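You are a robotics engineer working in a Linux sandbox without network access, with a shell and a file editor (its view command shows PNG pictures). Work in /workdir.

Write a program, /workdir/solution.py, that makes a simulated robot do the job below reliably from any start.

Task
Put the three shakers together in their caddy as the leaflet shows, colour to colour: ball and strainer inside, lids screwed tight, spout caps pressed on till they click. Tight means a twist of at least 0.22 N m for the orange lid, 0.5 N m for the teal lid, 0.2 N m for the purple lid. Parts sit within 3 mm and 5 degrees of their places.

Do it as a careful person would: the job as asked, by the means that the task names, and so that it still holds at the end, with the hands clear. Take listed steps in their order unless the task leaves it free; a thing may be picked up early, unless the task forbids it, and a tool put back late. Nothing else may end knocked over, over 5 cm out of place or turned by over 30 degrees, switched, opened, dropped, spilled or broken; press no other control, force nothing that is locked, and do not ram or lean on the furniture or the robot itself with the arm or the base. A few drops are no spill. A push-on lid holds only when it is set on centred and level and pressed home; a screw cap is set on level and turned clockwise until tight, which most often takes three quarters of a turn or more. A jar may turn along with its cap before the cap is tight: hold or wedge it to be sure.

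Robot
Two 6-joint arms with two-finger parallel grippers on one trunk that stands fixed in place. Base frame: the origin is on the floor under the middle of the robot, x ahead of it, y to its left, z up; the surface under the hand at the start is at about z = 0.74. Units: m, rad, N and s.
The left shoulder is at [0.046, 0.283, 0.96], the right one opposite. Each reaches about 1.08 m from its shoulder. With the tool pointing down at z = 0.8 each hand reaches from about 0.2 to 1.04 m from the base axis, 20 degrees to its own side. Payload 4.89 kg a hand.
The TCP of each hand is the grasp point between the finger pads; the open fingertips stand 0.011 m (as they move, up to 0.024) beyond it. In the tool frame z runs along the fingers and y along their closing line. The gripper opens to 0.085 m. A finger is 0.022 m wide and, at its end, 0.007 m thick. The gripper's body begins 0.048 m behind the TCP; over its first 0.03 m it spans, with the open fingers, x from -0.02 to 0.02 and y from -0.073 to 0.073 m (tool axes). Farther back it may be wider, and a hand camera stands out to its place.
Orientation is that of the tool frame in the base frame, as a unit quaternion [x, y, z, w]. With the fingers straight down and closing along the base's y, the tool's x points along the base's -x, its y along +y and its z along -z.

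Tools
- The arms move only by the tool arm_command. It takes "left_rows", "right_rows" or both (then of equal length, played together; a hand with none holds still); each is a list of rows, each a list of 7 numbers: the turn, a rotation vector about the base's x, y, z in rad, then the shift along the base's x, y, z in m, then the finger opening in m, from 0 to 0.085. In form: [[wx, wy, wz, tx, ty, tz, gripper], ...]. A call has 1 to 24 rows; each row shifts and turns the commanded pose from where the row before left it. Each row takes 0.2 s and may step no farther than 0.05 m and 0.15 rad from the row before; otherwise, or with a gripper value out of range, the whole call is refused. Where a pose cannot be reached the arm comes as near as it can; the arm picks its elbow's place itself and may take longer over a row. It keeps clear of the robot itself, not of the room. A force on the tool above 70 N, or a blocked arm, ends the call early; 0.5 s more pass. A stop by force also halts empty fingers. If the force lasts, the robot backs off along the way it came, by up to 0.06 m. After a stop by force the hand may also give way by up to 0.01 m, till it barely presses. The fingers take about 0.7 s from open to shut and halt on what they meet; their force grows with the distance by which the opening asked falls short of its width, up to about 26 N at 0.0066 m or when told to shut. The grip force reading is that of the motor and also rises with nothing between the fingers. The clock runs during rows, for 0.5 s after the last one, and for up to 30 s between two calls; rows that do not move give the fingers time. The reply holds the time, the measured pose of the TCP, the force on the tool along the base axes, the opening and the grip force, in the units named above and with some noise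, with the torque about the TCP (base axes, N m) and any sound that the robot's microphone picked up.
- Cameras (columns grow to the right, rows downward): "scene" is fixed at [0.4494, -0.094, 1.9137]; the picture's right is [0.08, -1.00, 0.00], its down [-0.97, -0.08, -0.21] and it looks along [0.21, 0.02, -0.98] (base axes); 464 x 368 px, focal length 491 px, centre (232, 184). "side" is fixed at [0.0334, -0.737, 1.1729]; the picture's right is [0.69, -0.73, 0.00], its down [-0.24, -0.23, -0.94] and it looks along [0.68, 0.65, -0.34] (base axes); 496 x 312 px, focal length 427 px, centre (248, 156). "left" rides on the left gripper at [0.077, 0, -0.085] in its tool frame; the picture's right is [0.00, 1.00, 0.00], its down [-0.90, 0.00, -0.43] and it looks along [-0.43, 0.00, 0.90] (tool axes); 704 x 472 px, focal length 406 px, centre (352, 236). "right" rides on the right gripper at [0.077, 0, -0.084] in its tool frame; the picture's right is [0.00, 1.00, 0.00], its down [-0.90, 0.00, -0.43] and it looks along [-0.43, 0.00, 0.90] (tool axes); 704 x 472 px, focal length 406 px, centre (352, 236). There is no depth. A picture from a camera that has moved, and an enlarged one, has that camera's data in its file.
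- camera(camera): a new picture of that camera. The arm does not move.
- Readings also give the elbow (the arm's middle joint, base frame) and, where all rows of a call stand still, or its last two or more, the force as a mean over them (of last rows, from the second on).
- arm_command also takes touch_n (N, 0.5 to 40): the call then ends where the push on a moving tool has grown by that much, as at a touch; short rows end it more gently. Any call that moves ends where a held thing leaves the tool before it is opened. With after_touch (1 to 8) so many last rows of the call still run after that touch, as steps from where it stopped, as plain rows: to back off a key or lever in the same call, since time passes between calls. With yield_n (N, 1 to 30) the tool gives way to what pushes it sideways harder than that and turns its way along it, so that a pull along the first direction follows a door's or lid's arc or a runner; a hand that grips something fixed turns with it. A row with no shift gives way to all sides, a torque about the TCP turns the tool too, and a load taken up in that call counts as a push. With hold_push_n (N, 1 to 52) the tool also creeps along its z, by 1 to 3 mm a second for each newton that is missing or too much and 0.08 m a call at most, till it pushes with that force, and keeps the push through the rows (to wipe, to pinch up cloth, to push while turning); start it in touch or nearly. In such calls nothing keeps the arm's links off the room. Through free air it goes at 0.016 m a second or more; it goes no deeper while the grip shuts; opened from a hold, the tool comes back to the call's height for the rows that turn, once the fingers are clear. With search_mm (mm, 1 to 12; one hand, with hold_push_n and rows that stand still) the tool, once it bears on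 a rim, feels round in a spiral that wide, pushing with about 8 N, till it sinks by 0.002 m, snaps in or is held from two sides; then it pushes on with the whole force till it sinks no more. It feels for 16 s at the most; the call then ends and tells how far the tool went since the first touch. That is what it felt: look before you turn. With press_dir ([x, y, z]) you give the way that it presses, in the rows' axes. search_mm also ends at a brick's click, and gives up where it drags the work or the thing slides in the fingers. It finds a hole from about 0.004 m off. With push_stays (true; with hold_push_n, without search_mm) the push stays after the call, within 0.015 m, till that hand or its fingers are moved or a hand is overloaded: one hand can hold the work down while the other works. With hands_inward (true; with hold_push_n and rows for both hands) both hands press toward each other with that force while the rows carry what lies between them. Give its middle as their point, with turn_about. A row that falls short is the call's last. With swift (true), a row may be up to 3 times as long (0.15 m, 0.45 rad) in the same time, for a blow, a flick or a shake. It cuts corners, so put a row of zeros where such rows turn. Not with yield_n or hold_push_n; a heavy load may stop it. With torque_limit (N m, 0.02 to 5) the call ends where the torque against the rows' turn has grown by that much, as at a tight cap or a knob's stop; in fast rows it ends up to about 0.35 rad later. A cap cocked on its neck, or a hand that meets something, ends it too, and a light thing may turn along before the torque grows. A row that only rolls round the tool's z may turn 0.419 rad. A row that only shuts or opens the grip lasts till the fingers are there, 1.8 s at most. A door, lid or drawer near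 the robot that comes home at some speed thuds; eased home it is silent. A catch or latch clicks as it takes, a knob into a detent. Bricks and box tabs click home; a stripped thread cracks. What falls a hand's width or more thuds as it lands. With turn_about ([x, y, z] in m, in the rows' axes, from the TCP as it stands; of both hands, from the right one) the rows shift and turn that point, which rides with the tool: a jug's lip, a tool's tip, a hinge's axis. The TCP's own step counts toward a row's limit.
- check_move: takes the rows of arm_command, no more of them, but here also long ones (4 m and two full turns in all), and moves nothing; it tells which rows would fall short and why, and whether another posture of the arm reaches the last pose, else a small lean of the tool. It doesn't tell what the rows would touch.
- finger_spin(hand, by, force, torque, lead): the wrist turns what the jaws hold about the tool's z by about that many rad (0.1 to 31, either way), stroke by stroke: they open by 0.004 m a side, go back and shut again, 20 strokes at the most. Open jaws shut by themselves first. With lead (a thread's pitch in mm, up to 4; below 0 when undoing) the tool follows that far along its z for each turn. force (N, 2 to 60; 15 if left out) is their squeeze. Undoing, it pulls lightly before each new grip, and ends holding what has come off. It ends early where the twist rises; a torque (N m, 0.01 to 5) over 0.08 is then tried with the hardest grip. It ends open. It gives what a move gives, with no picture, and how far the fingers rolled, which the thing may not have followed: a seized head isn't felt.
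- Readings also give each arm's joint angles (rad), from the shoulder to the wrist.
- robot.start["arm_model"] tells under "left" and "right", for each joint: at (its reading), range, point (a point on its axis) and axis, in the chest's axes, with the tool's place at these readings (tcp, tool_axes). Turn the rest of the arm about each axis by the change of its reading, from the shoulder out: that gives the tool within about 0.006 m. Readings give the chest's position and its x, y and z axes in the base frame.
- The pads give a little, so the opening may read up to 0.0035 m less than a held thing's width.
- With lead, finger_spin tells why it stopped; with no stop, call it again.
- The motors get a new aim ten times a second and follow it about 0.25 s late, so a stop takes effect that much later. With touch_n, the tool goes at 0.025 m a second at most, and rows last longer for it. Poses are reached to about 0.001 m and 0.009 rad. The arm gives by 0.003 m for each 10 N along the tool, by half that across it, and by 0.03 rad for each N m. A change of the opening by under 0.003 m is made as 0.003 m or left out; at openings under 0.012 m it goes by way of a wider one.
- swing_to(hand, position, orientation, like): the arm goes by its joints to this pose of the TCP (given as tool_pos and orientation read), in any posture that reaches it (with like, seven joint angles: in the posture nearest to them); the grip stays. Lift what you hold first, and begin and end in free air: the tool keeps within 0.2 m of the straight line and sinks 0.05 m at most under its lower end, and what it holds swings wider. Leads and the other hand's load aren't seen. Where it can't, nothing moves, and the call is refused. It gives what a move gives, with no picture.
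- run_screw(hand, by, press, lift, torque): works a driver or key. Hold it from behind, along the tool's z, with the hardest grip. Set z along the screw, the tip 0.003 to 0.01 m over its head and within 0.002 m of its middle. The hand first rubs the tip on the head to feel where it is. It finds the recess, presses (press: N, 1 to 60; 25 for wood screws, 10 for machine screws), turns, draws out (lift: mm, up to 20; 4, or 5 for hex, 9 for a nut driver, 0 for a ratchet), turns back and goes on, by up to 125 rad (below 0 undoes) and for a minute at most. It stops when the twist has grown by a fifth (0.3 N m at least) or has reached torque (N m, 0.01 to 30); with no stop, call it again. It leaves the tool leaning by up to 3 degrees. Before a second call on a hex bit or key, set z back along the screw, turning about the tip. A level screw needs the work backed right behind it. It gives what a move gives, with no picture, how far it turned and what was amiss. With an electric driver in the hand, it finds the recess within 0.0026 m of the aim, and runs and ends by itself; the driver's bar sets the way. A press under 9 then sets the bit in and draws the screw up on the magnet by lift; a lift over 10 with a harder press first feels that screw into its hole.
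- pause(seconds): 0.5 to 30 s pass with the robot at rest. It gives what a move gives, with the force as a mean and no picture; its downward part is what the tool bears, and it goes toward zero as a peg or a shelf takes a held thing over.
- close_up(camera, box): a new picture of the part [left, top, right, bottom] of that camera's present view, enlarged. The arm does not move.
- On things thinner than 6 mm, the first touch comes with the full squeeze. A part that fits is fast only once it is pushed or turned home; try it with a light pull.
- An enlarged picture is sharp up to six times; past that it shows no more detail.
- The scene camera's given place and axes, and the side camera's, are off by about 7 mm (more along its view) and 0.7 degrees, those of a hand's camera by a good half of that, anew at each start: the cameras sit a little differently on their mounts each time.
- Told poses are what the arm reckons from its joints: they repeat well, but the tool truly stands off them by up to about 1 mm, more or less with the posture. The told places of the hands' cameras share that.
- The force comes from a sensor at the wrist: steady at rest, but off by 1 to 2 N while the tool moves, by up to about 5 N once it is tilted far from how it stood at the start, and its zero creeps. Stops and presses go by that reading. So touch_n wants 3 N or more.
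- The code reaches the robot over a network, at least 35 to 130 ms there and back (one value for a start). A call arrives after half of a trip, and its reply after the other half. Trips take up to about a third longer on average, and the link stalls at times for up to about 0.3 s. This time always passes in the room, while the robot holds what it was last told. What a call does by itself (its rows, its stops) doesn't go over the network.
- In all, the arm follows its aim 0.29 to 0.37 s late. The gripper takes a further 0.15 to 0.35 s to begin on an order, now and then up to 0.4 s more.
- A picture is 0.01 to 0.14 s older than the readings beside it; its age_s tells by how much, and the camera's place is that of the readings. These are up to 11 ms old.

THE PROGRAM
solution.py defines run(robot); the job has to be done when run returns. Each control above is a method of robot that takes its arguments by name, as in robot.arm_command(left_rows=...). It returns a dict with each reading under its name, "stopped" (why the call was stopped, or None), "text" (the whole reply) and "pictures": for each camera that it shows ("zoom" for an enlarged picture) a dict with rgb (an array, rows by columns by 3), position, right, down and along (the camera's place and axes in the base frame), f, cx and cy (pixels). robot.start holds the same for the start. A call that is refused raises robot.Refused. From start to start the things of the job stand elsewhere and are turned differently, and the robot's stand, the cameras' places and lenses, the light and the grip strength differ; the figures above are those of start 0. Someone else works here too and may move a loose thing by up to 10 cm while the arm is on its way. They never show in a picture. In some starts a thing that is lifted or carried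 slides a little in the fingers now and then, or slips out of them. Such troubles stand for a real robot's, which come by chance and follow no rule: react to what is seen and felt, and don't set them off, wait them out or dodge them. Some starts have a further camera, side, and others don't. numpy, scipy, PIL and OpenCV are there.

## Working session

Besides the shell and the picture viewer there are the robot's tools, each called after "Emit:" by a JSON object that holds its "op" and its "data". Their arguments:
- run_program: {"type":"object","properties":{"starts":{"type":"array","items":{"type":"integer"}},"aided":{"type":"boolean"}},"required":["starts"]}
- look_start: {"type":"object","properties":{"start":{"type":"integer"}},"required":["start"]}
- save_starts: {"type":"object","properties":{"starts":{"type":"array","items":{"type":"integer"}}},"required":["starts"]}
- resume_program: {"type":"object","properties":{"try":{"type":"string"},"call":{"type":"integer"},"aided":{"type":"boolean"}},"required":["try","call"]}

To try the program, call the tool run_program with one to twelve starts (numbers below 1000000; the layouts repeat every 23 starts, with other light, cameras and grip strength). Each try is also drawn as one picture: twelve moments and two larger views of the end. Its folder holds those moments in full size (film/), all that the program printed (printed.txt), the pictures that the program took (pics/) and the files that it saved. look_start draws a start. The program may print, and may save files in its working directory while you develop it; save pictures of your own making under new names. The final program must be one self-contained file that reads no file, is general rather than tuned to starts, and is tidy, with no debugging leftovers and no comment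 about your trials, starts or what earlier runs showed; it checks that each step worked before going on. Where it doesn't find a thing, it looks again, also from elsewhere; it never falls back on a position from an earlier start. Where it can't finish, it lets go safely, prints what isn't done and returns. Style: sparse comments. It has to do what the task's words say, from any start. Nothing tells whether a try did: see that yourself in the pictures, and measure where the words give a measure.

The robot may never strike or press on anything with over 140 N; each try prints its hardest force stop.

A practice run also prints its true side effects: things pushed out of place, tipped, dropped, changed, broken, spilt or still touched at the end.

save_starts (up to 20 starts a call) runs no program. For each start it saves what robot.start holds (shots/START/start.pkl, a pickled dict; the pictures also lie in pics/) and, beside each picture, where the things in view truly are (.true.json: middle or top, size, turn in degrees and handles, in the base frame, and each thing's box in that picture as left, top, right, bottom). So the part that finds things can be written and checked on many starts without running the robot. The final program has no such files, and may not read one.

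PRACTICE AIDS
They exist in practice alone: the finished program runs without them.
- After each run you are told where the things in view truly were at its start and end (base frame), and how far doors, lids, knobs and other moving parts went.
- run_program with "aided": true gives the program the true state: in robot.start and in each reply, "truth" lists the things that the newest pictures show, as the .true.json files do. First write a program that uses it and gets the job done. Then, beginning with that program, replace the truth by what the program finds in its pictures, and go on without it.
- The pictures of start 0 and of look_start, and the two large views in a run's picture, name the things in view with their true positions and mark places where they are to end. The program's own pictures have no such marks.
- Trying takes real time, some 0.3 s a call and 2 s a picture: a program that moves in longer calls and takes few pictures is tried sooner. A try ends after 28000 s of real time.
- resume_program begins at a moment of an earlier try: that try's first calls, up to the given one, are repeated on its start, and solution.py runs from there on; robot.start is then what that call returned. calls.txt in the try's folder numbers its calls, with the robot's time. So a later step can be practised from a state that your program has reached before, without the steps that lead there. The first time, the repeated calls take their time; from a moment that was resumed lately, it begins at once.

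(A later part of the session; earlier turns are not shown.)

```bash
cd /workdir; ls; wc -l src/*.py; cat src/e_job.py
```

```text
__pycache__
base_exp.py
build.sh
dev
dump.py
final_v1.py
mont.py
pics
runs
shots
solution.py
src
src_v1
src_v2
src_v3
src_v4
src_v5
src_v6
start0
tmp
  207 src/a_geometry.py
  486 src/b_vision.py
  165 src/c_motion.py
  201 src/d_watch.py
  489 src/e_job.py
 1548 total


# ---------------------------------------------------------------- handling

# Ways to hold a part: its width there, the middle of that stretch along its axis, how far past that middle the
# fingertips may go, how far they pass the axis, the largest angle between tool and axis (degrees), and a cost.
GRIPS = {
    'cup': [(0.053, 0, -0.023, 0.012, 180, 0), (0.052, 0, -0.034, 0.006, 180, 0.4), (0.053, 0, 0.005, 0.01, 180, 0.6)],
    'ball': [(0.0296, 0, 0.009, 0.009, 50, 0), (0.0296, 0, 0.005, 0.005, 50, 0.4)],
    'strainer': [(0.0127, 0.005, 0.004, 0.004, 30, 0), (0.053, -0.002, 0.01, 0.007, 180, 0.6), (0.053, -0.002, 0.006, 0.004, 180, 0.9)],
    'lid': [(0.0606, -0.007, 0.0085, 0.009, 180, 0), (0.0606, -0.007, 0.004, 0.005, 180, 0.4)],
    'cap': [(0.0255, 0, 0.0055, 0.006, 180, 0), (0.0255, 0, 0.0055, 0.002, 180, 0.2), (0.0255, 0, 0.003, 0.002, 180, 0.5)]}
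STRAIGHT, LEANS = np.radians(22), np.radians([-58, 45])
TOPPLE = {'cup': 0.03, 'ball': np.pi, 'strainer': 0.85, 'lid': 0.85, 'cap': 0.3}
SLUMP = {'cup': np.pi / 2, 'ball': 0, 'strainer': 2.6, 'lid': 2.58, 'cap': np.pi / 2}
HOVER = 0.07


def upright(R, held, p):
    """The tool pose, nearest to the axes R, that has the held thing upright at p."""
    R = frame(np.zeros(3), R @ held.axis)[:3, :3].T @ R
    return pose(R, p - R @ held.p)


def about(T, p, angles):
    """T turned about the vertical through p."""
    return pose(turn(np.multiply.outer(angles, UP)), p) @ shifted(T, -p)


def crowding(gap):
    return np.where(gap > 0.001, 40 * np.clip(0.015 - gap, 0, None) + 400 * np.clip(0.005 - gap, 0, None), np.inf)


class Handler(Watcher):
    """Picks parts up however they lie, and stands them upright if need be."""

    def plan_grasp(self, arm, thing, near=None, at=None):
        """The best grasp of the thing, were it at that pose: cost, tool pose, opening and width.
        With near, only grasps that are turned about like that tool pose count."""
        room, thing = self.room(arm, [thing]), thing if at is None else thing.at(at)
        base = frame(thing.p, thing.axis)
        leans = np.radians([0, *(k * a for a in (10, 20, 30, 40, 50, 60, 75, 90, 105, 120, 135, 150, 165) for k in (1, -1)), 180])
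        lean, heading = combinations(leans, np.radians(np.arange(0, 360, 10)) + np.arctan2(*thing.axis[1::-1]))
        R = base[:3, :3] @ pointing(heading, lean)
        slope = angle(R[:, :, 2], -UP)
        tilt = np.maximum(lean - LEANS[1], LEANS[0] - lean).clip(0)
        again = (tilt + np.where(tilt < TOPPLE[thing.kind], 3, 5.5)) * (abs(lean) > STRAIGHT) * (thing.kind != 'ball')
        outward = np.arctan2(*(thing.p - arm.base)[1::-1])
        effort = again + 1.2 * np.minimum(abs(lean), 1) + 0.4 * slope + 0.15 * angle(R[:, :, 1], turn(outward * UP) @ LEFT)
        allowed = (slope < 1.08) & (True if near is None else (R * near[:3, :3]).sum((1, 2)) > 2.85)
        best = np.inf, None, None, None
        for (width, middle, past, over, steepest, extra), (play, tight) in itertools.product(GRIPS[thing.kind], ((0.016, 0), (0.007, 0.4))):
            order = np.argsort(effort)
            order = order[(allowed & (abs(lean) <= np.radians(steepest) + 1e-6))[order]]
            for i in np.array_split(order, 1 + len(order) // 40):
                if not len(i) or effort[i[0]] + extra + tight > best[0]:
                    break
                along = middle + np.where(abs(lean[i]) < 1.6, 1, -1) * (over * abs(np.cos(lean[i])) + 0.011 * abs(np.sin(lean[i])) - past)
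                T = pose(R[i], thing.p + np.outer(along, thing.axis) + (over - fingertip(width)) * R[i, :, 2])
                coming = np.array([shifted(T, -back * R[i, :, 2]) for back in (0, 0.02, 0.045, HOVER)])
                going = np.array([shifted(T, up * UP) for up in (0, 0.03, 0.06)])
                gap = np.minimum(self.gaps(arm, coming, room, width + play).min(0), self.gaps(arm, going, room, width).min(0))
                cost = effort[i] + extra + tight + crowding(gap) + 3 * np.clip(0.25 - arm.inverse(T)[1], 0, None)
                if cost.min() < best[0]:
                    best = cost.min(), T[cost.argmin()], width + play, width
        return best

    def nudge(self, arm, thing):
        """Rolls or drags a hemmed-in thing toward more room, under the shut fingertips."""
        ways = directions(90, 12) if thing.tilt < 0.8 else [k * unit(np.cross(UP, thing.axis)) for k in (1, -1)]
        way = min(ways, key=lambda way: sum(min(self.plan_grasp(arm, thing, at=shifted(thing.T, by * way))[0], 30) for by in (0.025, 0.05)))
        along, back, heading, lean = combinations([0, -0.03, 0.03] if thing.kind == 'cup' else [0], [0.4, 0.2, 0],
                                                  np.radians(np.arange(0, 360, 15)), np.radians(np.arange(-60, 61, 15)))
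        R, reach = pointing(heading, lean), 0.009 if thing.kind in ('lid', 'strainer') else thing.shape.radius
        height = 1 / max(abs(np.cos(thing.tilt)) / thing.shape.half, np.sin(thing.tilt) / thing.shape.radius)
        top = thing.p + UP * height + np.outer(along, thing.axis * [1, 1, 0]) - np.outer(back * reach, way)
        T = pose(R, top - fingertip(0) * R[:, :, 2] - 0.01 * np.sign(lean)[:, None] * R[:, :, 0])
        strokes = np.outer(0.02 + 0.05 * back, way)
        poses = np.array([shifted(T, d) for d in (0.015 * UP - 0.05 * R[:, :, 2], 0.015 * UP, -0.004 * UP, strokes)])
        cost = crowding(self.gaps(arm, poses, self.room(arm, [thing]), 0).min(0)) + abs(lean) + 10 * abs(along) - 3 * back
        if cost.min() < np.inf:
            i = cost.argmin()
            self.grip(arm, 0)
            self.travel(arm, poses[0, i])
            self.move(arm, poses[1, i])
            self.feel(arm, shifted(T[i], -0.006 * UP), 3, 0.015)
            self.command(arm, np.tile([0, 0, 0, *strokes[i] / 24], (24, 1)), hold_push_n=3, press_dir=[0, 0, -1])
            thing.T = shifted(thing.T, strokes[i] / 2)
            self.move(arm, shifted(arm.at, 0.015 * UP), 0.04)
            self.withdraw(arm, 0.05)

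    def pick(self, arm, thing):
        views = self.study(arm, thing)
        self.refine(views, thing)
        _, T, opening, width = self.plan_grasp(arm, thing)
        if T is None:
            if self.plan_grasp(self.other(arm), thing)[1] is None:
                self.nudge(arm, thing)
            raise Trouble(f'there is no room to grasp the {thing}')
        self.grip(arm, opening)
        self.travel(arm, shifted(T, -HOVER * T[:3, 2]))
        view = self.photo(arm)
        self.notice(view)
        if thing not in self.loose or not self.refine([*views, view], thing):
            raise Trouble(f'the {thing} has moved')
        _, T, opening, width = self.plan_grasp(arm, thing, T)
        if T is None:
            raise Trouble(f'there is no room to grasp the {thing}')
        self.grip(arm, opening)
        self.move(arm, shifted(T, -(HOVER - 0.015) * T[:3, 2]))
        if self.feel(arm, T, 6) and norm(arm.at[:3, 3] - T[:3, 3]) > 0.003:
            self.withdraw(arm)
            raise Trouble(f'the fingers met something on their way to the {thing}')
        self.grip(arm, 0)
        if not -0.012 < arm.width - width < 0.004:
            self.grip(arm, opening)
            self.withdraw(arm)
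            raise Trouble(f'the fingers missed the {thing}')
        self.forget(thing)
        local = np.linalg.inv(arm.at) @ thing.T
        arm.held = thing.at(frame(local[:3, 3] * [1, 0, 1], unit(local[:3, 2] * [1, 0, 1])))
        self.move(arm, [shifted(arm.at, up * UP) for up in (0.01, 0.06)], np.array([0.04, 0.1]))

    def release(self, arm, play=0.012):
        arm.held = None
        self.grip(arm, arm.width + play)
        self.withdraw(arm, 0.05)

    def set_down(self, arm):
        """Sets the held thing on a free spot: upright if the hand can lean that far, else ready to be stood up."""
        held, room = arm.held, self.room(arm)
        lean = np.arctan2(-held.axis[0], -held.axis[2])
        stances = [(abs(tilt), tilt) for tilt in (lean - np.clip(lean, *(LEANS * k)) for k in (1, 0.85, 0.6)) if abs(tilt) < TOPPLE[held.kind]]
        stances += [(3, tilt) for tilt in SLUMP[held.kind] * np.array([1, -1])] + [(6, lean)]
        places = [(x, y, MAT) for x in (-0.07, 0.06) for y in (-0.36, -0.28, -0.21, 0.21, 0.28, 0.36)]
        places += [(x, y, TABLE) for x in (-0.21, -0.27) for y in np.linspace(-0.42, 0.42, 9)]
        places = mapped(self.mat, np.array(places))
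        free = Room(furniture(None, None)[0], [solid for thing in self.things for solid in thing.solids()], (np.zeros((1, 3)), 0))
        space = free.clearance(places[:, None] + 0.04 * UP, np.zeros(1)) - np.hypot(held.shape.radius, held.shape.half)
        places, space, options = places[space > 0.01], space[space > 0.01], []
        remote = norm(places - arm.at[:3, 3]) + 15 * np.clip(0.06 - space, 0, None) + ~self.other(arm).reaches(places + 0.08 * UP)
        hand = hand_balls(arm.width)
        for effort, tilt in stances:
            R = pointing(np.radians(np.arange(0, 360, 20)), np.array((lean - tilt + np.pi) % (2 * np.pi) - np.pi))
            tips = (hand[:, 3] - (hand[:, :3] - held.p) @ R[0, 2]).max()
            T = pose(R, places[:, None] + UP * max(held.shape.below(R[0] @ held.axis), min(tips, 0.03) + 0.001) - R @ held.p).reshape(-1, 4, 4)
            leaving = np.array([T, shifted(T, -0.05 * T[:, :3, 2])])
            gap = np.minimum(self.gaps(arm, leaving, room, arm.width + 0.014).min(0), self.gaps(arm, shifted(T, 0.04 * UP), room, arm.width, True))
            cost = effort + crowding(gap) + 3 * np.clip(0.3 - arm.inverse(T)[1], 0, None)
            cost += np.repeat(remote, len(R))
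            options += [(cost[i], effort, T[i]) for i in np.argsort(cost)[:30] if cost[i] < np.inf]
        best = np.inf, None, None
        for cost, effort, T in sorted(options, key=lambda option: option[0]):
            if cost < best[0] and effort > 2:
                cost += min(self.plan_grasp(arm, held, at=T @ held.T)[0], 9) - 4
            if cost < best[0]:
                best = cost, effort, T
        _, effort, T = best
        if T is None:
            raise Trouble(f'there is no room to set the {held} down')
        self.travel(arm, shifted(T, 0.04 * UP))
        self.move(arm, shifted(T, 0.015 * UP))
        self.feel(arm, shifted(T, -0.012 * UP), 3.5, 0.012)
        thing = held.at(arm.at @ held.T)
        if effort < 2:
            thing.T = pose(p=thing.p + UP * (held.shape.half - held.shape.below(thing.axis)))
        self.loose.append(thing)
        self.release(arm, 0.014)


# ---------------------------------------------------------------- the job

# Heights of each part's middle over that of its well: where it begins to enter, where it first rests, and its place.
HEIGHTS = {'cup': (0.07, 0.04, 0.04), 'ball': (0.109, 0.109, 0.004), 'strainer': (0.106, 0.098, 0.098),
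           'lid': (0.12, 0.112, 0.1055), 'cap': (0.137, 0.125, 0.124)}
TIGHT = {'orange': 0.22, 'teal': 0.5, 'purple': 0.2}
STEPS = ('cup', 'ball', 'strainer', 'lid', 'twist', 'cap', 'click')


class Job(Handler):
    def seat(self, colour, kind, stage):
        """Where the part's middle belongs at this stage, centred on what carries it."""
        shaker = self.shakers[colour]
        under = shaker[{'cup': 'well', 'cap': 'lid'}.get(kind, 'cup')]
        return np.r_[under.p[:2], shaker['well'].p[2] + HEIGHTS[kind][stage]]

    def targets(self, arm, thing, colours):
        """Those of the shakers that the thing belongs to and that the arm can bring it to."""
        above = {'cup': 0.03, 'ball': 0, 'strainer': 0.012}.get(thing.kind, 0) * UP
        return [colour for colour in colours if (thing.kind in PLAIN or thing.colour == colour)
                and arm.reaches(self.seat(colour, thing.kind, 1) + above)]

    def hands(self, colour):
        """The arm that works on a shaker from above, and the other."""
        over = self.shakers[colour]['well'].p + (HEIGHTS['lid'][0] + 0.02) * UP
        return (self.right, self.left) if self.right.reaches(over) else (self.left, self.right)

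    def fetch(self, kind, colours):
        """Picks up the handiest loose part of the kind, and gives the arm that holds it."""
        options = [(self.plan_grasp(arm, thing)[0] + 2 * max(0, arm.side * (self.mat[1, 3] - thing.p[1]))
                    + thing.failures + 5 * (not self.targets(arm, thing, colours)), arm, thing)
                   for thing in self.loose if thing.kind == kind and (kind in PLAIN or thing.colour in colours) for arm in self.arms]
        if not options:
            return None
        _, arm, thing = min(options, key=lambda option: (option[0], option[2].failures, norm(option[2].p - option[1].base)))
        thing.failures += 1
        self.pick(arm, thing)
        return arm

    def aim(self, arm, colour):
        """Carries the held part over its shaker, and measures both in one picture."""
        held, shaker = arm.held, self.shakers[colour]
        entry, rest = (self.seat(colour, held.kind, stage) for stage in (0, 1))
        headings = np.radians(np.arange(-120, 121, 15))
        T = about(upright(pointing(0., 0.), held, rest), rest, headings)
        over = shifted(T, entry - rest + 0.03 * UP - 0.035 * unit(T[:, :3, 0] * [1, 1, 0]))
        leaving = np.array([T, shifted(T, -0.05 * T[:, :3, 2])])
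        gap = np.minimum(self.gaps(arm, leaving, self.room(arm, list(shaker.values())), arm.width + 0.012).min(0),
                         self.gaps(arm, over, self.room(arm), arm.width, True))
        cost = crowding(gap) + 0.3 * abs(headings)
        if cost.min() == np.inf:
            raise Trouble(f'there is no room to put the {held} in')
        self.travel(arm, over[cost.argmin()])
        view = self.photo(arm)
        thing = self.examine(arm, view)
        if thing.tilt > STRAIGHT:
            raise Trouble(f'the {held} has turned in the fingers')
        if self.track(view, colour, thing):
            return True
        self.locate_caddy(arm)
        return False

    def lower(self, arm, colour):
        """Lowers the held part into its place, and tells whether it got there."""
        held = arm.held
        entry, rest = (self.seat(colour, held.kind, stage) for stage in (0, 1))
        self.move(arm, [upright(arm.at[:3, :3], held, entry + up * UP) for up in (0.025, 0.012, 0.004)], np.array([0.06, 0.05, 0.03]))
        if held.kind == 'ball':
            tips = arm.at[2, 3] - fingertip(arm.width)
            self.move(arm, shifted(arm.at, UP * (self.shakers[colour]['cup'].p[2] + SHAPES['cup'].half + 0.004 - tips)), 0.03)
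            return True
        self.feel(arm, shifted(arm.at, UP * (rest[2] - entry[2] - 0.008)), 4, 0.015)
        overhang = fingertip(arm.width) - held.p[2] - held.shape.half if held.kind == 'cap' else 0
        if self.clicked or (arm.at @ held.T)[2, 3] < rest[2] + 0.003 + np.clip(overhang, 0, 0.006):
            return True
        self.move(arm, upright(arm.at[:3, :3], held, entry + 0.025 * UP), 0.05)
        return False

    def press(self, arm, force):
        """Presses straight down in small steps until a click or the force is reached, and eases off again."""
        before = arm.force[2]
        for _ in range(14):
            if self.clicked or arm.force[2] - before > force or self.command(arm, [[0, 0, 0, 0, 0, -0.0015]])['stopped']:
                break
        self.command(arm, [[0, 0, 0, 0, 0, 0.00045 * np.clip(arm.force[2] - before, 0, 40)]])

    def confirm(self, arm, colour, kind):
        """Looks whether a part of the kind sits in its place. One that is found askew counts as loose again."""
        shaker, views = self.shakers[colour], []
        shaker.pop(kind, None)
        part = Thing(kind, PLAIN.get(kind, colour), np.eye(4))
        ways = [(0.27, 0, 3)] if kind == 'ball' else [(0.21, heading, 70 if kind in ('lid', 'cap') else 40) for heading in (0, 40, -40)]
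        for view in self.looks(arm, self.seat(colour, kind, 2), ways):
            self.mind_caddy(view)
            views.append(view)
            low, high = (self.seat(colour, kind, stage) for stage in (2, 1))
            if kind == 'ball':
                part.T = pose(p=low)
                floor = low + 0.013 * np.array(directions(90, 12) + directions(30, 6))
                seated = view.read(view.mask('yellow'), view.pixels(floor)).mean() > 0.15
            else:
                trials = [part.at(frame((low + high) / 2 + up * UP, axis)) for up in (0, 0.008) for axis in (UP, *directions(14, 4))]
                part = identify(views, trials[:1 if len(views) == 1 else None], self.besides(), SEATED)
                level = part.tilt * max(part.shape.radius, part.shape.half) < 0.0025
                seen = part.share > 0.45 and view.shows_knob(part) if kind == 'strainer' else part.share > 0.5
                seated = seen and level and norm((part.p - low)[:2]) < 0.003 and low[2] - 0.0025 < part.p[2] < high[2] + 0.0025
            if seated:
                part.T = pose(p=[*(low if kind in PLAIN else part.p)[:2], np.clip(part.p[2], low[2], high[2])])
                shaker[kind] = part
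                self.loose = [thing for thing in self.loose if norm(thing.p - part.p) > 0.03 and not (thing.like(part) and kind not in PLAIN)]
                return True
        if part.share > 0.6 and all(norm(thing.p - part.p) > 0.02 for thing in self.loose):
            self.loose.append(part)
        return False

    def add(self, kind, colours):
        """Puts one part of the kind into one of these shakers, or brings it nearer to that. False if none is to be found."""
        self.recover()
        if any(part[0] == kind for part in self.missing()):
            if any([self.confirm(self.hands(colour)[0], colour, kind) for colour in colours]):
                return True
        self.search()
        self.clicked = False
        arm = self.fetch(kind, colours)
        if arm is None:
            self.absent = set()
            return False
        held = arm.held
        targets = self.targets(arm, held, colours)
        if not targets or angle(held.axis, -UP) > STRAIGHT + 0.1 or kind == 'strainer' and arm.width > 0.02:
            self.set_down(arm)
            return True
        colour = max(targets, key=lambda one: norm(self.shakers[one]['well'].p - arm.base))
        if not any(self.aim(arm, colour) and self.lower(arm, colour) for _ in range(4)):
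            raise Trouble(f'the {held} does not go in')
        if kind == 'cap':
            self.press(arm, 24)
        self.release(arm, 0.009 if kind == 'ball' else 0.012)
        self.last_seen = arm.at[:3, 3]
        self.shakers[colour].pop('click', None)
        if kind == 'cap' and self.clicked:
            self.shakers[colour]['click'] = True
        if not self.confirm(arm, colour, kind):
            raise Trouble(f'the {held} does not sit in its place')
        return True

    def centre(self, arm, colour, view):
        """Measures the lid between the open fingers and sets the hand on its axis."""
        lid, cup = (self.shakers[colour][kind] for kind in ('lid', 'cup'))
        trial = lid.at(lid.T)
        if fit([view], [trial], (0.002, 0.002, 0.004, 0.02, 0.02, 0.02), self.besides(lid)) < 0.28:
            raise Trouble(f'the {lid} is not where it should be')
        height = max(trial.p[2], self.seat(colour, 'lid', 2)[2] - 0.001)
        lid.T, cup.T = (pose(p=[*trial.p[:2], z]) for z in (height, cup.p[2]))
        return pose(pointing(np.arctan2(-arm.at[0, 1], arm.at[1, 1]), 0.), lid.p + 0.004 * UP)

    def roll(self, arm, by, **options):
        count = 1 + int(abs(by) / 0.4)
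        return self.command(arm, np.tile([0, 0, by / count, 0, 0, 0], (count, 1)), **options)

    def run_down(self, arm, colour):
        """Turns the lid clockwise in long strokes until it is down, or the cup turns along. Ends open round the lid."""
        lid, limit = self.shakers[colour]['lid'], arm.limits[5, 1] - 0.1
        self.grip(arm, 0.071)
        self.travel(arm, pose(pointing(0., 0.), lid.p + 0.06 * UP))
        if self.feel(arm, self.centre(arm, colour, self.photo(arm)), 6):
            raise Trouble(f'the fingers met something on their way to the {lid}')
        for _ in range(4):
            if lid.p[2] < self.seat(colour, 'lid', 2)[2] + 0.0008:
                break
            self.roll(arm, arm.inverse(arm.at[None])[0][0, 5] * -arm.side + limit)
            self.move(arm, self.centre(arm, colour, self.photo(arm)))
            self.grip(arm, 0)
            stopped = self.roll(arm, -2 * limit, hold_push_n=5, torque_limit=0.3)['stopped']
            self.grip(arm, 0.071)
            self.centre(arm, colour, self.photo(arm))
            if stopped:
                break
        self.roll(arm, arm.inverse(np.array([arm.at, pose(pointing(0., 0.), arm.at[:3, 3])]))[0][:, 5] @ [-arm.side, arm.side])

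    def hold_cup(self, arm, colour):
        """Takes hold of the cup from the front, under the other hand."""
        shaker = self.shakers[colour]
        heading, lean = combinations(np.radians(np.arange(-30, 31, 5)), np.radians([48, 52, 56]))
        R = pointing(heading + np.arctan2(*shaker['well'].T[1::-1, 0]), lean)
        T = pose(R, shaker['cup'].p + 0.005 * UP - 0.008 * R[:, :, 2])
        coming = np.array([shifted(T, -back * R[:, :, 2]) for back in (0, 0.03, 0.06, 0.09)])
        cost = crowding(self.gaps(arm, coming, self.room(arm, list(shaker.values())), 0.067).min(0)) + abs(heading) - 2 * lean
        if cost.min() == np.inf:
            raise Trouble(f'there is no room to hold the {colour} cup')
        self.grip(arm, 0.067)
        self.travel(arm, coming[3, cost.argmin()])
        before = shaker['cup'].p
        if not self.track(self.photo(arm), colour) or self.feel(arm, shifted(T[cost.argmin()], shaker['cup'].p - before), 6):
            raise Trouble(f'the way to the {colour} cup is not free')
        self.grip(arm, 0)

    def twist(self, arm, colour):
        """Turns the lid in small steps against the held cup, and gives the highest twist."""
        wanted, most = TIGHT[colour] + 0.38, 0
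        for _ in range(12):
            self.roll(arm, 0.45 - np.arctan2(-arm.at[0, 1], arm.at[1, 1]))
            self.move(arm, self.centre(arm, colour, self.photo(arm)))
            idle = arm.moment[2]
            self.grip(arm, 0)
            while most < wanted and np.arctan2(-arm.at[0, 1], arm.at[1, 1]) > -0.45:
                self.check(arm, self.roll(arm, -np.clip((wanted - most) / 14, 0.015, 0.04))['stopped'])
                most = max(most, arm.moment[2] - idle)
            self.roll(arm, 0.03 * most)
            self.grip(arm, 0.071)
            if most > TIGHT[colour] + 0.2:
                break
        return most

    def is_down(self, arm, colour):
        """Looks from the side whether the lid sits as low as it should."""
        lid = self.shakers[colour]['lid']
        for view in self.looks(arm, lid.p, [(0.21, heading, 70) for heading in (0, 40, -40)]):
            trial = lid.at(lid.T)
            share = fit([view], [trial], (0.004, 0.004, 0.0005, 0.02, 0.02, 0.02), self.besides(lid), axes=view.R)
            if share > 0.28 and abs(trial.p[2] - self.seat(colour, 'lid', 2)[2]) < 0.0025:
                return True
        return False

    def tighten(self, colour):
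        (top, side), lid = self.hands(colour), self.shakers[colour]['lid']
        if lid.p[2] > self.seat(colour, 'lid', 2)[2] + 0.002:
            self.run_down(top, colour)
            self.withdraw(top)
        try:
            self.hold_cup(side, colour)
            self.grip(top, 0.071)
            self.travel(top, pose(pointing(0., 0.), lid.p + 0.06 * UP), alone=False)
            try:
                if self.feel(top, self.centre(top, colour, self.photo(top)), 6):
                    raise Trouble(f'the fingers met something on their way to the {lid}')
                twist = self.twist(top, colour)
            finally:
                self.grip(top, 0.071)
                self.withdraw(top)
                self.park(top)
        finally:
            self.grip(side, 0.067)
            self.withdraw(side, 0.09)
        if twist < TIGHT[colour] + 0.1 or not self.is_down(side, colour):
            raise Trouble(f'the {lid} is not down and tight')
        self.shakers[colour]['twist'] = twist

    def click(self, colour):
        """Presses a cap home with the shut fingertips."""
        arm, cap = self.hands(colour)[0], self.shakers[colour]['cap']
        top = pose(pointing(0., 0.), cap.p + UP * (cap.shape.half + fingertip(0)))
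        self.grip(arm, 0)
        self.travel(arm, shifted(top, 0.02 * UP))
        self.clicked = False
        if self.feel(arm, shifted(top, -0.006 * UP), 4, 0.015):
            self.press(arm, 32)
        self.withdraw(arm, 0.04)
        if not (self.confirm(arm, colour, 'cap') and self.clicked):
            raise Trouble(f'the {cap} has not clicked')
        self.shakers[colour]['click'] = True

    def recover(self):
        """Sets down what a hand still holds, straight below if it gets nowhere else. A cap that has clicked on stays."""
        for arm in self.arms:
            if arm.held:
                self.command(arm, np.zeros((2, 6)))
                if arm.width < 0.006:
                    self.last_seen, arm.held = arm.at[:3, 3], None
                elif self.clicked and arm.held.kind == 'cap':
                    self.release(arm)
                elif arm.held.failures:
                    self.feel(arm, shifted(arm.at, UP * (TABLE - arm.lowest(arm.at))), 3.5)
                    self.last_seen = arm.at[:3, 3]
                    self.release(arm)
                else:
                    arm.held.failures += 1
                    self.rise(arm, np.clip(OVERHEAD + 0.03 - arm.lowest(arm.at), 0, 0.06))
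                    self.set_down(arm)

    def attempt(self, action, *arguments):
        """Runs a step. If it fails in any way, says why and empties the hands."""
        try:
            return action(*arguments)
        except Exception as trouble:
            print(trouble)
            if action != self.recover:
                self.attempt(self.recover)

    def work(self):
        """Goes through the steps in their order, and then once more for what is left."""
        for k, step in 2 * list(enumerate(STEPS)):
            self.absent, misses = set(), 0
            for n in range(18 if step in PARTS else 6):
                colours = [colour for colour, shaker in self.shakers.items() if step not in shaker and all(x in shaker for x in STEPS[:k])]
                if not colours or misses == 2:
                    break
                if step in PARTS:
                    misses += self.attempt(self.add, step, colours) is False
                else:
                    colour = colours[n % len(colours)]
                    self.attempt(self.tighten if step == 'twist' else self.click, colour)
                    if step not in self.shakers[colour]:
                        self.attempt(self.locate_caddy, self.hands(colour)[0])

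    def finish(self):
        self.attempt(self.recover)
        for arm in self.arms:
            self.attempt(self.park, arm)
        for colour in COLOURS:
            undone = [step for step in STEPS if step not in self.shakers.get(colour, ())]
            print(f'{colour} shaker:', 'not done: ' + ', '.join(undone) if undone else f'done, lid tight at {self.shakers[colour]["twist"]:.2f} N m')


def run(robot):
    job = Job(robot)
    if job.attempt(job.survey) or job.attempt(job.survey):
        job.work()
    job.finish()
```

```bash
cd /workdir; cat src/a_geometry.py src/c_motion.py
```

```text
"""Puts three shakers together in their caddy, seeing with the two hand cameras."""
import itertools

import cv2
import numpy as np
from scipy import ndimage
from scipy.spatial.distance import cdist
from scipy.spatial.transform import Rotation, Slerp

AHEAD, LEFT, UP = np.eye(3)
TABLE, MAT, MAT_SIZE = 0.74, 0.748, (0.135, 0.43)
LEAFLET_SIZE = 0.21, 0.149
OVERHEAD = 0.88
OPEN = 0.085
CAMERA_PLACE, CAMERA_TILT = np.array([0.077, 0, -0.085]), 0.4435


class Trouble(Exception):
    """A step did not go as planned."""


# ---------------------------------------------------------------- geometry

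def norm(v):
    return np.linalg.norm(v, axis=-1)


def unit(v):
    return v / np.maximum(norm(v), 1e-12)[..., None]


def dot(a, b):
    return (a * b).sum(-1)


def angle(a, b):
    return np.arccos(np.clip(dot(unit(a), unit(b)), -1, 1))


def combinations(*choices):
    return [x.ravel() for x in np.meshgrid(*choices)]


def turn(w):
    w = np.asarray(w, float)
    return Rotation.from_rotvec(w.reshape(-1, 3)).as_matrix().reshape(w.shape + (3,))


def pose(R=np.eye(3), p=np.zeros(3)):
    T = np.zeros(np.broadcast_shapes(np.shape(R)[:-2], np.shape(p)[:-1]) + (4, 4))
    T[..., :3, :3], T[..., :3, 3], T[..., 3, 3] = R, p, 1
    return T


def shifted(T, d):
    return pose(T[..., :3, :3], T[..., :3, 3] + d)


def mapped(T, points):
    return points @ np.swapaxes(T[..., :3, :3], -1, -2) + T[..., None, :3, 3]


def frame(p, axis):
    """The pose at p whose z is the axis, by the shortest turn from upright."""
    side = np.cross(UP, axis)
    return pose(turn((unit(side) if norm(side) > 1e-9 else AHEAD) * angle(UP, axis)), p)


def steps(path):
    """Rotation vectors and shifts from each pose to the next."""
    R = path[1:, :3, :3] @ np.swapaxes(path[:-1, :3, :3], 1, 2)
    return Rotation.from_matrix(R).as_rotvec(), np.diff(path[:, :3, 3], axis=0)


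def resampled(path, marks, at):
    R = Slerp(marks, Rotation.from_matrix(path[:, :3, :3]))(at).as_matrix()
    return pose(R, np.column_stack([np.interp(at, marks, x) for x in path[:, :3, 3].T]))


def line(a, b, count):
    return resampled(np.array([a, b]), [0, 1], np.linspace(0, 1, count + 1))


def pointing(heading, lean):
    """Tool axes: fingers leaning from straight down toward the heading, the camera behind them."""
    return turn(np.multiply.outer(heading, UP)) @ turn(np.multiply.outer(lean, -LEFT)) @ np.diag([-1., 1, -1])


def box(centre, half, T=np.eye(4)):
    return T @ pose(p=centre), half, 0.


class Room:
    """Boxes and cylinders (pose, half sizes, corner radius) and balls, for asking distances."""

    def __init__(self, grounds, solids, balls):
        poses, half, corner = (np.array(x) for x in zip(*grounds, *solids))
        inverse = np.linalg.inv(poses)
        self.axes = inverse[:, :3, :3].transpose(2, 1, 0).reshape(3, -1).astype(np.float32)
        self.origins = inverse[:, :3, 3].T.astype(np.float32)
        self.core = (half - np.outer(corner, [1, 1, 0])).T.astype(np.float32)
        self.corner, self.grounds, self.balls = corner.astype(np.float32), len(grounds), balls

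    def clearance(self, centres, radii):
        """For each set of balls its least gap. Gaps to the ground count fourfold, as fingers work near it."""
        points = centres.reshape(-1, 3).astype(np.float32)
        x, y, z = np.moveaxis(abs((points @ self.axes).reshape(len(points), 3, -1) + self.origins) - self.core, 1, 0)
        side = np.hypot(x.clip(0), y.clip(0)) + np.minimum(np.maximum(x, y), 0) - self.corner
        gaps = np.hypot(side.clip(0), z.clip(0)) + np.minimum(np.maximum(side, z), 0)
        gaps = gaps.reshape(len(centres), len(radii), -1) - radii[:, None].astype(np.float32)
        gaps[..., :self.grounds] *= 4
        others = (cdist(points, self.balls[0]) - self.balls[1]).min(1).reshape(len(centres), -1) - radii
        return np.minimum(gaps.min((1, 2)), others.min(1))


# ---------------------------------------------------------------- the arms

def fingertip(opening):
    """How far the fingertips stand beyond the TCP."""
    return np.sqrt(0.0572 ** 2 - (opening / 2 - 0.0046) ** 2) - 0.0325


def hand_balls(opening):
    """The hand as rows of x, y, z, radius in the tool frame."""
    y, z = opening / 2, fingertip(opening)
    finger = [(0.0075, y + 0.0035, z - 0.0035, 0.0035), (0.005, y + 0.007, z - 0.013, 0.007),
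              (0.005, y + 0.007, z - 0.024, 0.007), (0.004, y + 0.012, z - 0.036, 0.012),
              (0.005, y + 0.021, z - 0.048, 0.015), (0.007, y / 2 + 0.037, z / 2 - 0.063, 0.017),
              (0.006, 0.054, -0.078, 0.02), (0.003, 0.018, -0.069, 0.023)]
    body = [(0, 0, z, 0.046) for z in (-0.11, -0.15, -0.19)] + [(0, 0, z, 0.055) for z in (-0.23, -0.265)]
    camera = [(0.08, 0, -0.098, 0.028), (0.05, 0, -0.11, 0.022), (-0.04, 0, -0.088, 0.026), (-0.04, 0, -0.112, 0.026)]
    return np.vstack([np.multiply(finger, (a, b, 1, 1)) for a in (1, -1) for b in (1, -1)] + [body, camera])


class Arm:
    """One arm in its elbow-up posture: its state, kinematics and body."""
    UPPER, FORE, ASIDE, ALONG, TOOL = 0.425, 0.392, 0.134, 0.1, 0.242

    def __init__(self, name, start):
        self.name, self.side = name, 1 if name == 'left' else -1
        model = start['arm_model'][name]
        self.base = np.add(start['chest position'], model['point'][0])
        self.limits = np.delete(model['range'], 2, axis=0) + [0.06, -0.06]
        self.limits[2, 0], self.limits[4] = 0.3, (0.4, np.pi - 0.4)
        self.read(start)
        self.rest = pose(pointing(0., 0.), self.base + [0.3, self.side * 0.12, 0.12])
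        self.opening, self.held, self.mount, self.gains = OPEN, None, np.zeros(6), None

    def read(self, reply):
        self.at = pose(Rotation.from_quat(reply[self.name + '_orientation']).as_matrix(), reply[self.name + '_tool_pos'])
        self.width = reply[self.name + '_gripper_width']
        self.force, self.moment = (np.array(reply[self.name + key]) for key in ('_contact_force', '_moment'))

    def forward(self, q):
        heading, lift, bend, pitch, swing, roll = q.T[:, :, None]
        out = np.cos(heading) * AHEAD - self.side * np.sin(heading) * LEFT
        across = self.side * np.cross(UP, out)

        def ray(a):
            return np.sin(a) * out + np.cos(a) * UP
        link, under = ray(lift + bend - pitch + np.pi / 2), ray(lift + bend - pitch + np.pi)
        z = np.sin(swing) * under - np.cos(swing) * across
        x = self.side * np.sin(roll) * np.cross(z, link) - np.cos(roll) * link
        p = self.UPPER * ray(lift) + self.FORE * ray(lift + bend) - self.ASIDE * across + self.ALONG * link + self.TOOL * z
        return pose(np.stack([x, np.cross(z, x), z], -1), self.base + p)

    def inverse(self, T):
        """Joint angles, how far they are inside their limits, and balls along the links."""
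        x, z = T[:, :3, 0], T[:, :3, 2]
        centre = T[:, :3, 3] - self.TOOL * z - self.base
        radius = norm(centre[:, :2])
        heading = -self.side * np.arctan2(centre[:, 1], centre[:, 0]) - np.arcsin(np.minimum(self.ASIDE / radius, 1))
        out = np.outer(np.cos(heading), AHEAD) - self.side * np.outer(np.sin(heading), LEFT)
        across = self.side * np.cross(UP, out)
        tip = np.arctan2(-dot(z, out), -z[:, 2])
        link = np.cos(tip)[:, None] * out - np.outer(np.sin(tip), UP)
        wrist = centre - self.ALONG * link + self.ASIDE * across
        bend = np.arccos(np.clip((dot(wrist, wrist) - self.UPPER ** 2 - self.FORE ** 2) / (2 * self.UPPER * self.FORE), -1, 1))
        lift = np.arctan2(dot(wrist, out), wrist[:, 2]) - np.arctan2(self.FORE * np.sin(bend), self.UPPER + self.FORE * np.cos(bend))
        roll = np.arctan2(self.side * dot(x, np.cross(z, link)), -dot(x, link))
        q = np.column_stack([heading, lift, bend, lift + bend - tip, angle(z, -across), roll])
        slack = np.minimum(np.minimum(q - self.limits[:, 0], self.limits[:, 1] - q).min(1), 5 * (radius - 0.2))
        elbow = self.UPPER * (np.sin(lift)[:, None] * out + np.outer(np.cos(lift), UP))
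        balls = ([elbow * k - 0.138 * across for k in (0, 0.25, 0.5, 0.75, 1)] + [elbow + (wrist - elbow) * k for k in np.linspace(0, 1, 7)]
                 + [wrist + 0.025 * across, wrist - 0.06 * across, centre - 0.125 * link, centre - 0.06 * link])
        return q, slack, self.base + np.stack(balls, 1)

    def reaches(self, points):
        """Whether the hand, pointing down, gets to these points and some way above them."""
        return self.inverse(pose(pointing(0., 0.), np.reshape(points, (-1, 3)) + 0.06 * UP))[1] > 0

    def hand(self, opening, loaded):
        return np.vstack([hand_balls(opening), self.held.balls()]) if loaded and self.held else hand_balls(opening)

    def lowest(self, T):
        hand = self.hand(self.width, True)
        return (mapped(T, hand[:, :3])[..., 2] - hand[:, 3]).min(-1)

    def body(self, T, opening, loaded=False):
        """Ball centres for each pose, their radii, and the gap to the arm's own links (below 0 out of reach)."""
        _, slack, links = self.inverse(T)
        hand = self.hand(opening, loaded)
        centres = mapped(T, hand[:, :3])
        girth = np.r_[[0.075] * 6, [0.055] * 10]
        wide = (hand[:, 2] > -0.13) & (hand[:, 3] > 0.015) | (hand[:, 2] > 0.03)
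        own = (norm(centres[:, wide, None] - links[:, None, :11]) - girth[:11] - hand[wide, 3, None]).min((1, 2))
        return np.concatenate([centres, links], 1), np.r_[hand[:, 3], girth], np.where(slack > 0, own, -1)


# ---------------------------------------------------------------- moving

def furniture(mat, leaflet):
    """Grounds and solids of the work station: table, mat, ball rest; shelf, its legs, the leaflet and its stand."""
    grounds = [box([0, 0, TABLE - 0.1], (3, 3, 0.1))]
    if mat is None:
        return grounds, []
    grounds += [box([0, 0, TABLE], (*MAT_SIZE, MAT - TABLE), mat), box([-0.015, -0.297, MAT], (0.02, 0.088, 0.006), mat)]
    solids = [box([0.415, -0.025, 1.74], (0.25, 0.5, 0.5), mat), *(box([0.37, y, 1], (0.035, 0.03, 0.3), mat) for y in (0.455, -0.47))]
    (wide, high), card = LEAFLET_SIZE, leaflet @ CARD
    return grounds, solids + [box([0.002, 0, high], (0.002, wide, high), card), box([0.06, 0, high], (0.06, wide - 0.02, high), card)]


class Mover:
    """Moves the arms on paths that keep clear of everything known."""

    def __init__(self, robot):
        self.robot = robot
        self.left, self.right = self.arms = [Arm(name, robot.start) for name in ('left', 'right')]
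        self.mat = self.leaflet = None
        self.shakers, self.loose, self.clicked = {}, [], False

    @property
    def caddy(self):
        """The three wells, then the parts in them."""
        return [shaker[kind] for kind in SHAPES for shaker in self.shakers.values() if kind in shaker]

    @property
    def things(self):
        return self.caddy + self.loose

    def besides(self, *things):
        """All else that can hide something."""
        return [thing for thing in self.things if thing not in things] + ([] if self.leaflet is None else [Card(self.leaflet)])

    def other(self, arm):
        return self.left if arm is self.right else self.right

    def room(self, arm, without=(), alone=True):
        grounds, solids = furniture(self.mat, self.leaflet)
        solids += [solid for thing in self.things if thing not in without for solid in thing.solids()]
        if self.shakers:
            grounds.append(box(-0.018 * UP, (0.042, 0.14, 0.003), self.caddy[1].T))
        other = self.other(arm)
        centres, radii, _ = other.body((other.rest if alone else other.at)[None], other.width)
        return Room(grounds, solids, (centres[0], radii))

    def gaps(self, arm, poses, room, opening, loaded=False):
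        """The least gap at each pose."""
        centres, radii, own = arm.body(poses.reshape(-1, 4, 4), opening, loaded)
        return np.minimum(room.clearance(centres, radii), own).reshape(poses.shape[:-2])

    def call(self, control, **arguments):
        reply = getattr(self.robot, control)(**arguments)
        for arm in self.arms:
            arm.read(reply)
        self.clicked |= 'snap' in reply['text'] or 'click' in reply['text']
        return reply

    def command(self, arm, rows, **options):
        rows = np.column_stack([rows, np.full(len(rows), arm.opening)])
        for part in np.array_split(rows, -(-len(rows) // 24)):
            reply = self.call('arm_command', **{arm.name + '_rows': part.tolist()}, **options)
            if reply['stopped']:
                break
        return reply

    def follow(self, arm, path, speed, **options):
        path = np.concatenate([arm.at[None], np.reshape(path, (-1, 4, 4))])
        turns, shifts = steps(path)
        times = np.r_[0, np.cumsum(np.maximum(norm(shifts) / speed, norm(turns) / 0.72) + 1e-6)]
        rows = np.hstack(steps(resampled(path, times, np.linspace(0, times[-1], 2 + int(times[-1] / 0.2)))))
        return self.command(arm, np.vstack([rows, np.zeros(6)]), **options)

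    def move(self, arm, path, speed=0.1):
        self.check(arm, self.follow(arm, path, speed)['stopped'])

    def feel(self, arm, goal, force=5., speed=0.025):
        """Goes straight for the goal and tells whether a touch ended the move."""
        stopped = self.follow(arm, goal, speed, touch_n=force)['stopped']
        touched = bool(stopped) and 'changed by' in stopped
        self.check(arm, not touched and stopped)
        return touched

    def check(self, arm, stopped):
        if stopped:
            raise Trouble(f'the {arm.name} arm {stopped}')
        if arm.held and arm.width < 0.006:
            raise Trouble(f'the {arm.held} has left the hand')

    def grip(self, arm, opening):
        arm.opening = float(np.clip(opening, 0, OPEN))
        if abs(arm.opening - arm.width) > 0.002:
            self.command(arm, np.zeros((1, 6)))

    def route(self, arm, goal, margin=0.005, asides=(0,)):
        """The cheapest path that steps aside, rises or draws back, crosses over, and comes in again, with its gaps; or None."""
        room, opening = self.room(arm, alone=False), max(arm.opening, arm.width)
        ends = np.array([arm.at, goal])
        least = np.minimum(margin, self.gaps(arm, ends, room, opening, True) - 0.002)

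        def rate(path, least):
            gap = self.gaps(arm, path, room, opening, True)
            turns, shifts = steps(path)
            weight = 1 + 2 * (arm.lowest(path) < OVERHEAD) + 30 * np.clip(1 - gap / 0.04, 0, None) ** 2
            cost = (norm(shifts) + 0.2 * norm(turns)) @ (weight[1:] + weight[:-1]) / 2
            return (cost if gap.min() > least else np.inf), path, gap

        ways = [np.vstack([np.linspace([0, 0, 0], [0, aside, 0], 3 * bool(aside), endpoint=False),
                           np.linspace([0, aside, 0], [-back, aside, up], 2 + int(np.hypot(back, up) / 0.015))])
                for aside, back, up in itertools.product(asides, (0, 0.07, 0.15, 0.26), (0, 0.04, 0.1, 0.17))]
        outs, ins = ([rate(shifted(T, way), gap) for way in ways] for T, gap in zip(ends, least))
        pairs = [(a[0] + b[0] + norm(a[1][-1, :3, 3] - b[1][-1, :3, 3]), a, b) for a in outs for b in ins]
        best, found = np.inf, None
        for bound, a, b in sorted(pairs, key=lambda pair: pair[0]):
            if bound >= best:
                break
            q = arm.inverse(np.array([a[1][-1], b[1][-1]]))[0]
            count = 3 + int(abs(q[1] - q[0]) @ [30, 25, 20, 10, 10, 5])
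            cost, path, gap = rate(arm.forward(np.linspace(*q, count)), margin)
            if a[0] + cost + b[0] < best:
                best = a[0] + cost + b[0]
                found = np.concatenate([a[1][1:], path[1:-1], b[1][::-1]]), np.r_[a[2][1:], gap[1:-1], b[2][::-1]]
        return found

    def travel(self, arm, goal, alone=True):
        if alone:
            self.park(self.other(arm))
        tight = 0.002, np.linspace(-0.04, 0.04, 5)
        found = self.route(arm, goal) or self.route(arm, goal, *tight)
        if found is None and goal is not arm.rest:
            self.park(arm)
            found = self.route(arm, goal, *tight)
        if found is None:
            raise Trouble(f'there is no free path for the {arm.name} arm')
        path, gap = found
        self.move(arm, path, np.clip(0.05 + 5 * gap, 0.06, 0.16 if arm.held else 0.24))

    def park(self, arm):
        if norm(arm.at[:3, 3] - arm.rest[:3, 3]) > 0.02:
            self.travel(arm, arm.rest, alone=False)

    def withdraw(self, arm, by=0.06):
        self.move(arm, shifted(arm.at, -by * arm.at[:3, 2]))

    def rise(self, arm, by):
        """Lifts the hand by up to so much, as far as the furniture leaves room."""
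        path = line(arm.at, shifted(arm.at, by * UP), 6)
        gap = self.gaps(arm, path, self.room(arm, self.things), arm.width)
        self.move(arm, path[np.minimum.accumulate(gap) > min(gap[0], 0.003) - 0.002], 0.05)

    def viewpoint(self, arm, target, distance, heading, pitch, floor=0.):
        """A free hand pose that aims the camera at the target from about the wished direction (degrees)."""
        swings, dips, backs = combinations([0, 20, -20, 45, -45, 75, -75], [0, 12, -12, 24], [0, 0.05, 0.12])
        R = pointing(np.radians(heading + swings), np.radians(pitch + dips) - CAMERA_TILT)
        along = R @ [-np.sin(CAMERA_TILT), 0, np.cos(CAMERA_TILT)]
        T = pose(R, target - (distance + backs)[:, None] * along - R @ CAMERA_PLACE)
        gap = self.gaps(arm, T, self.room(arm), arm.width if arm.held else OPEN, True)
        eyes = T[:, :3, 3] + R @ CAMERA_PLACE
        blocked = [sum(thing.hides(eye, target[None])[0] for thing in self.besides() if norm((thing.p - target)[:2]) > 0.02) for eye in eyes]
        cost = abs(swings) / 60 + abs(dips) / 30 + 8 * backs + 20 * np.clip(0.04 - gap, 0, None) + blocked
        cost[(gap < 0.012) | (arm.lowest(T) < floor)] = np.inf
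        return T[cost.argmin()] if cost.min() < np.inf else None
```

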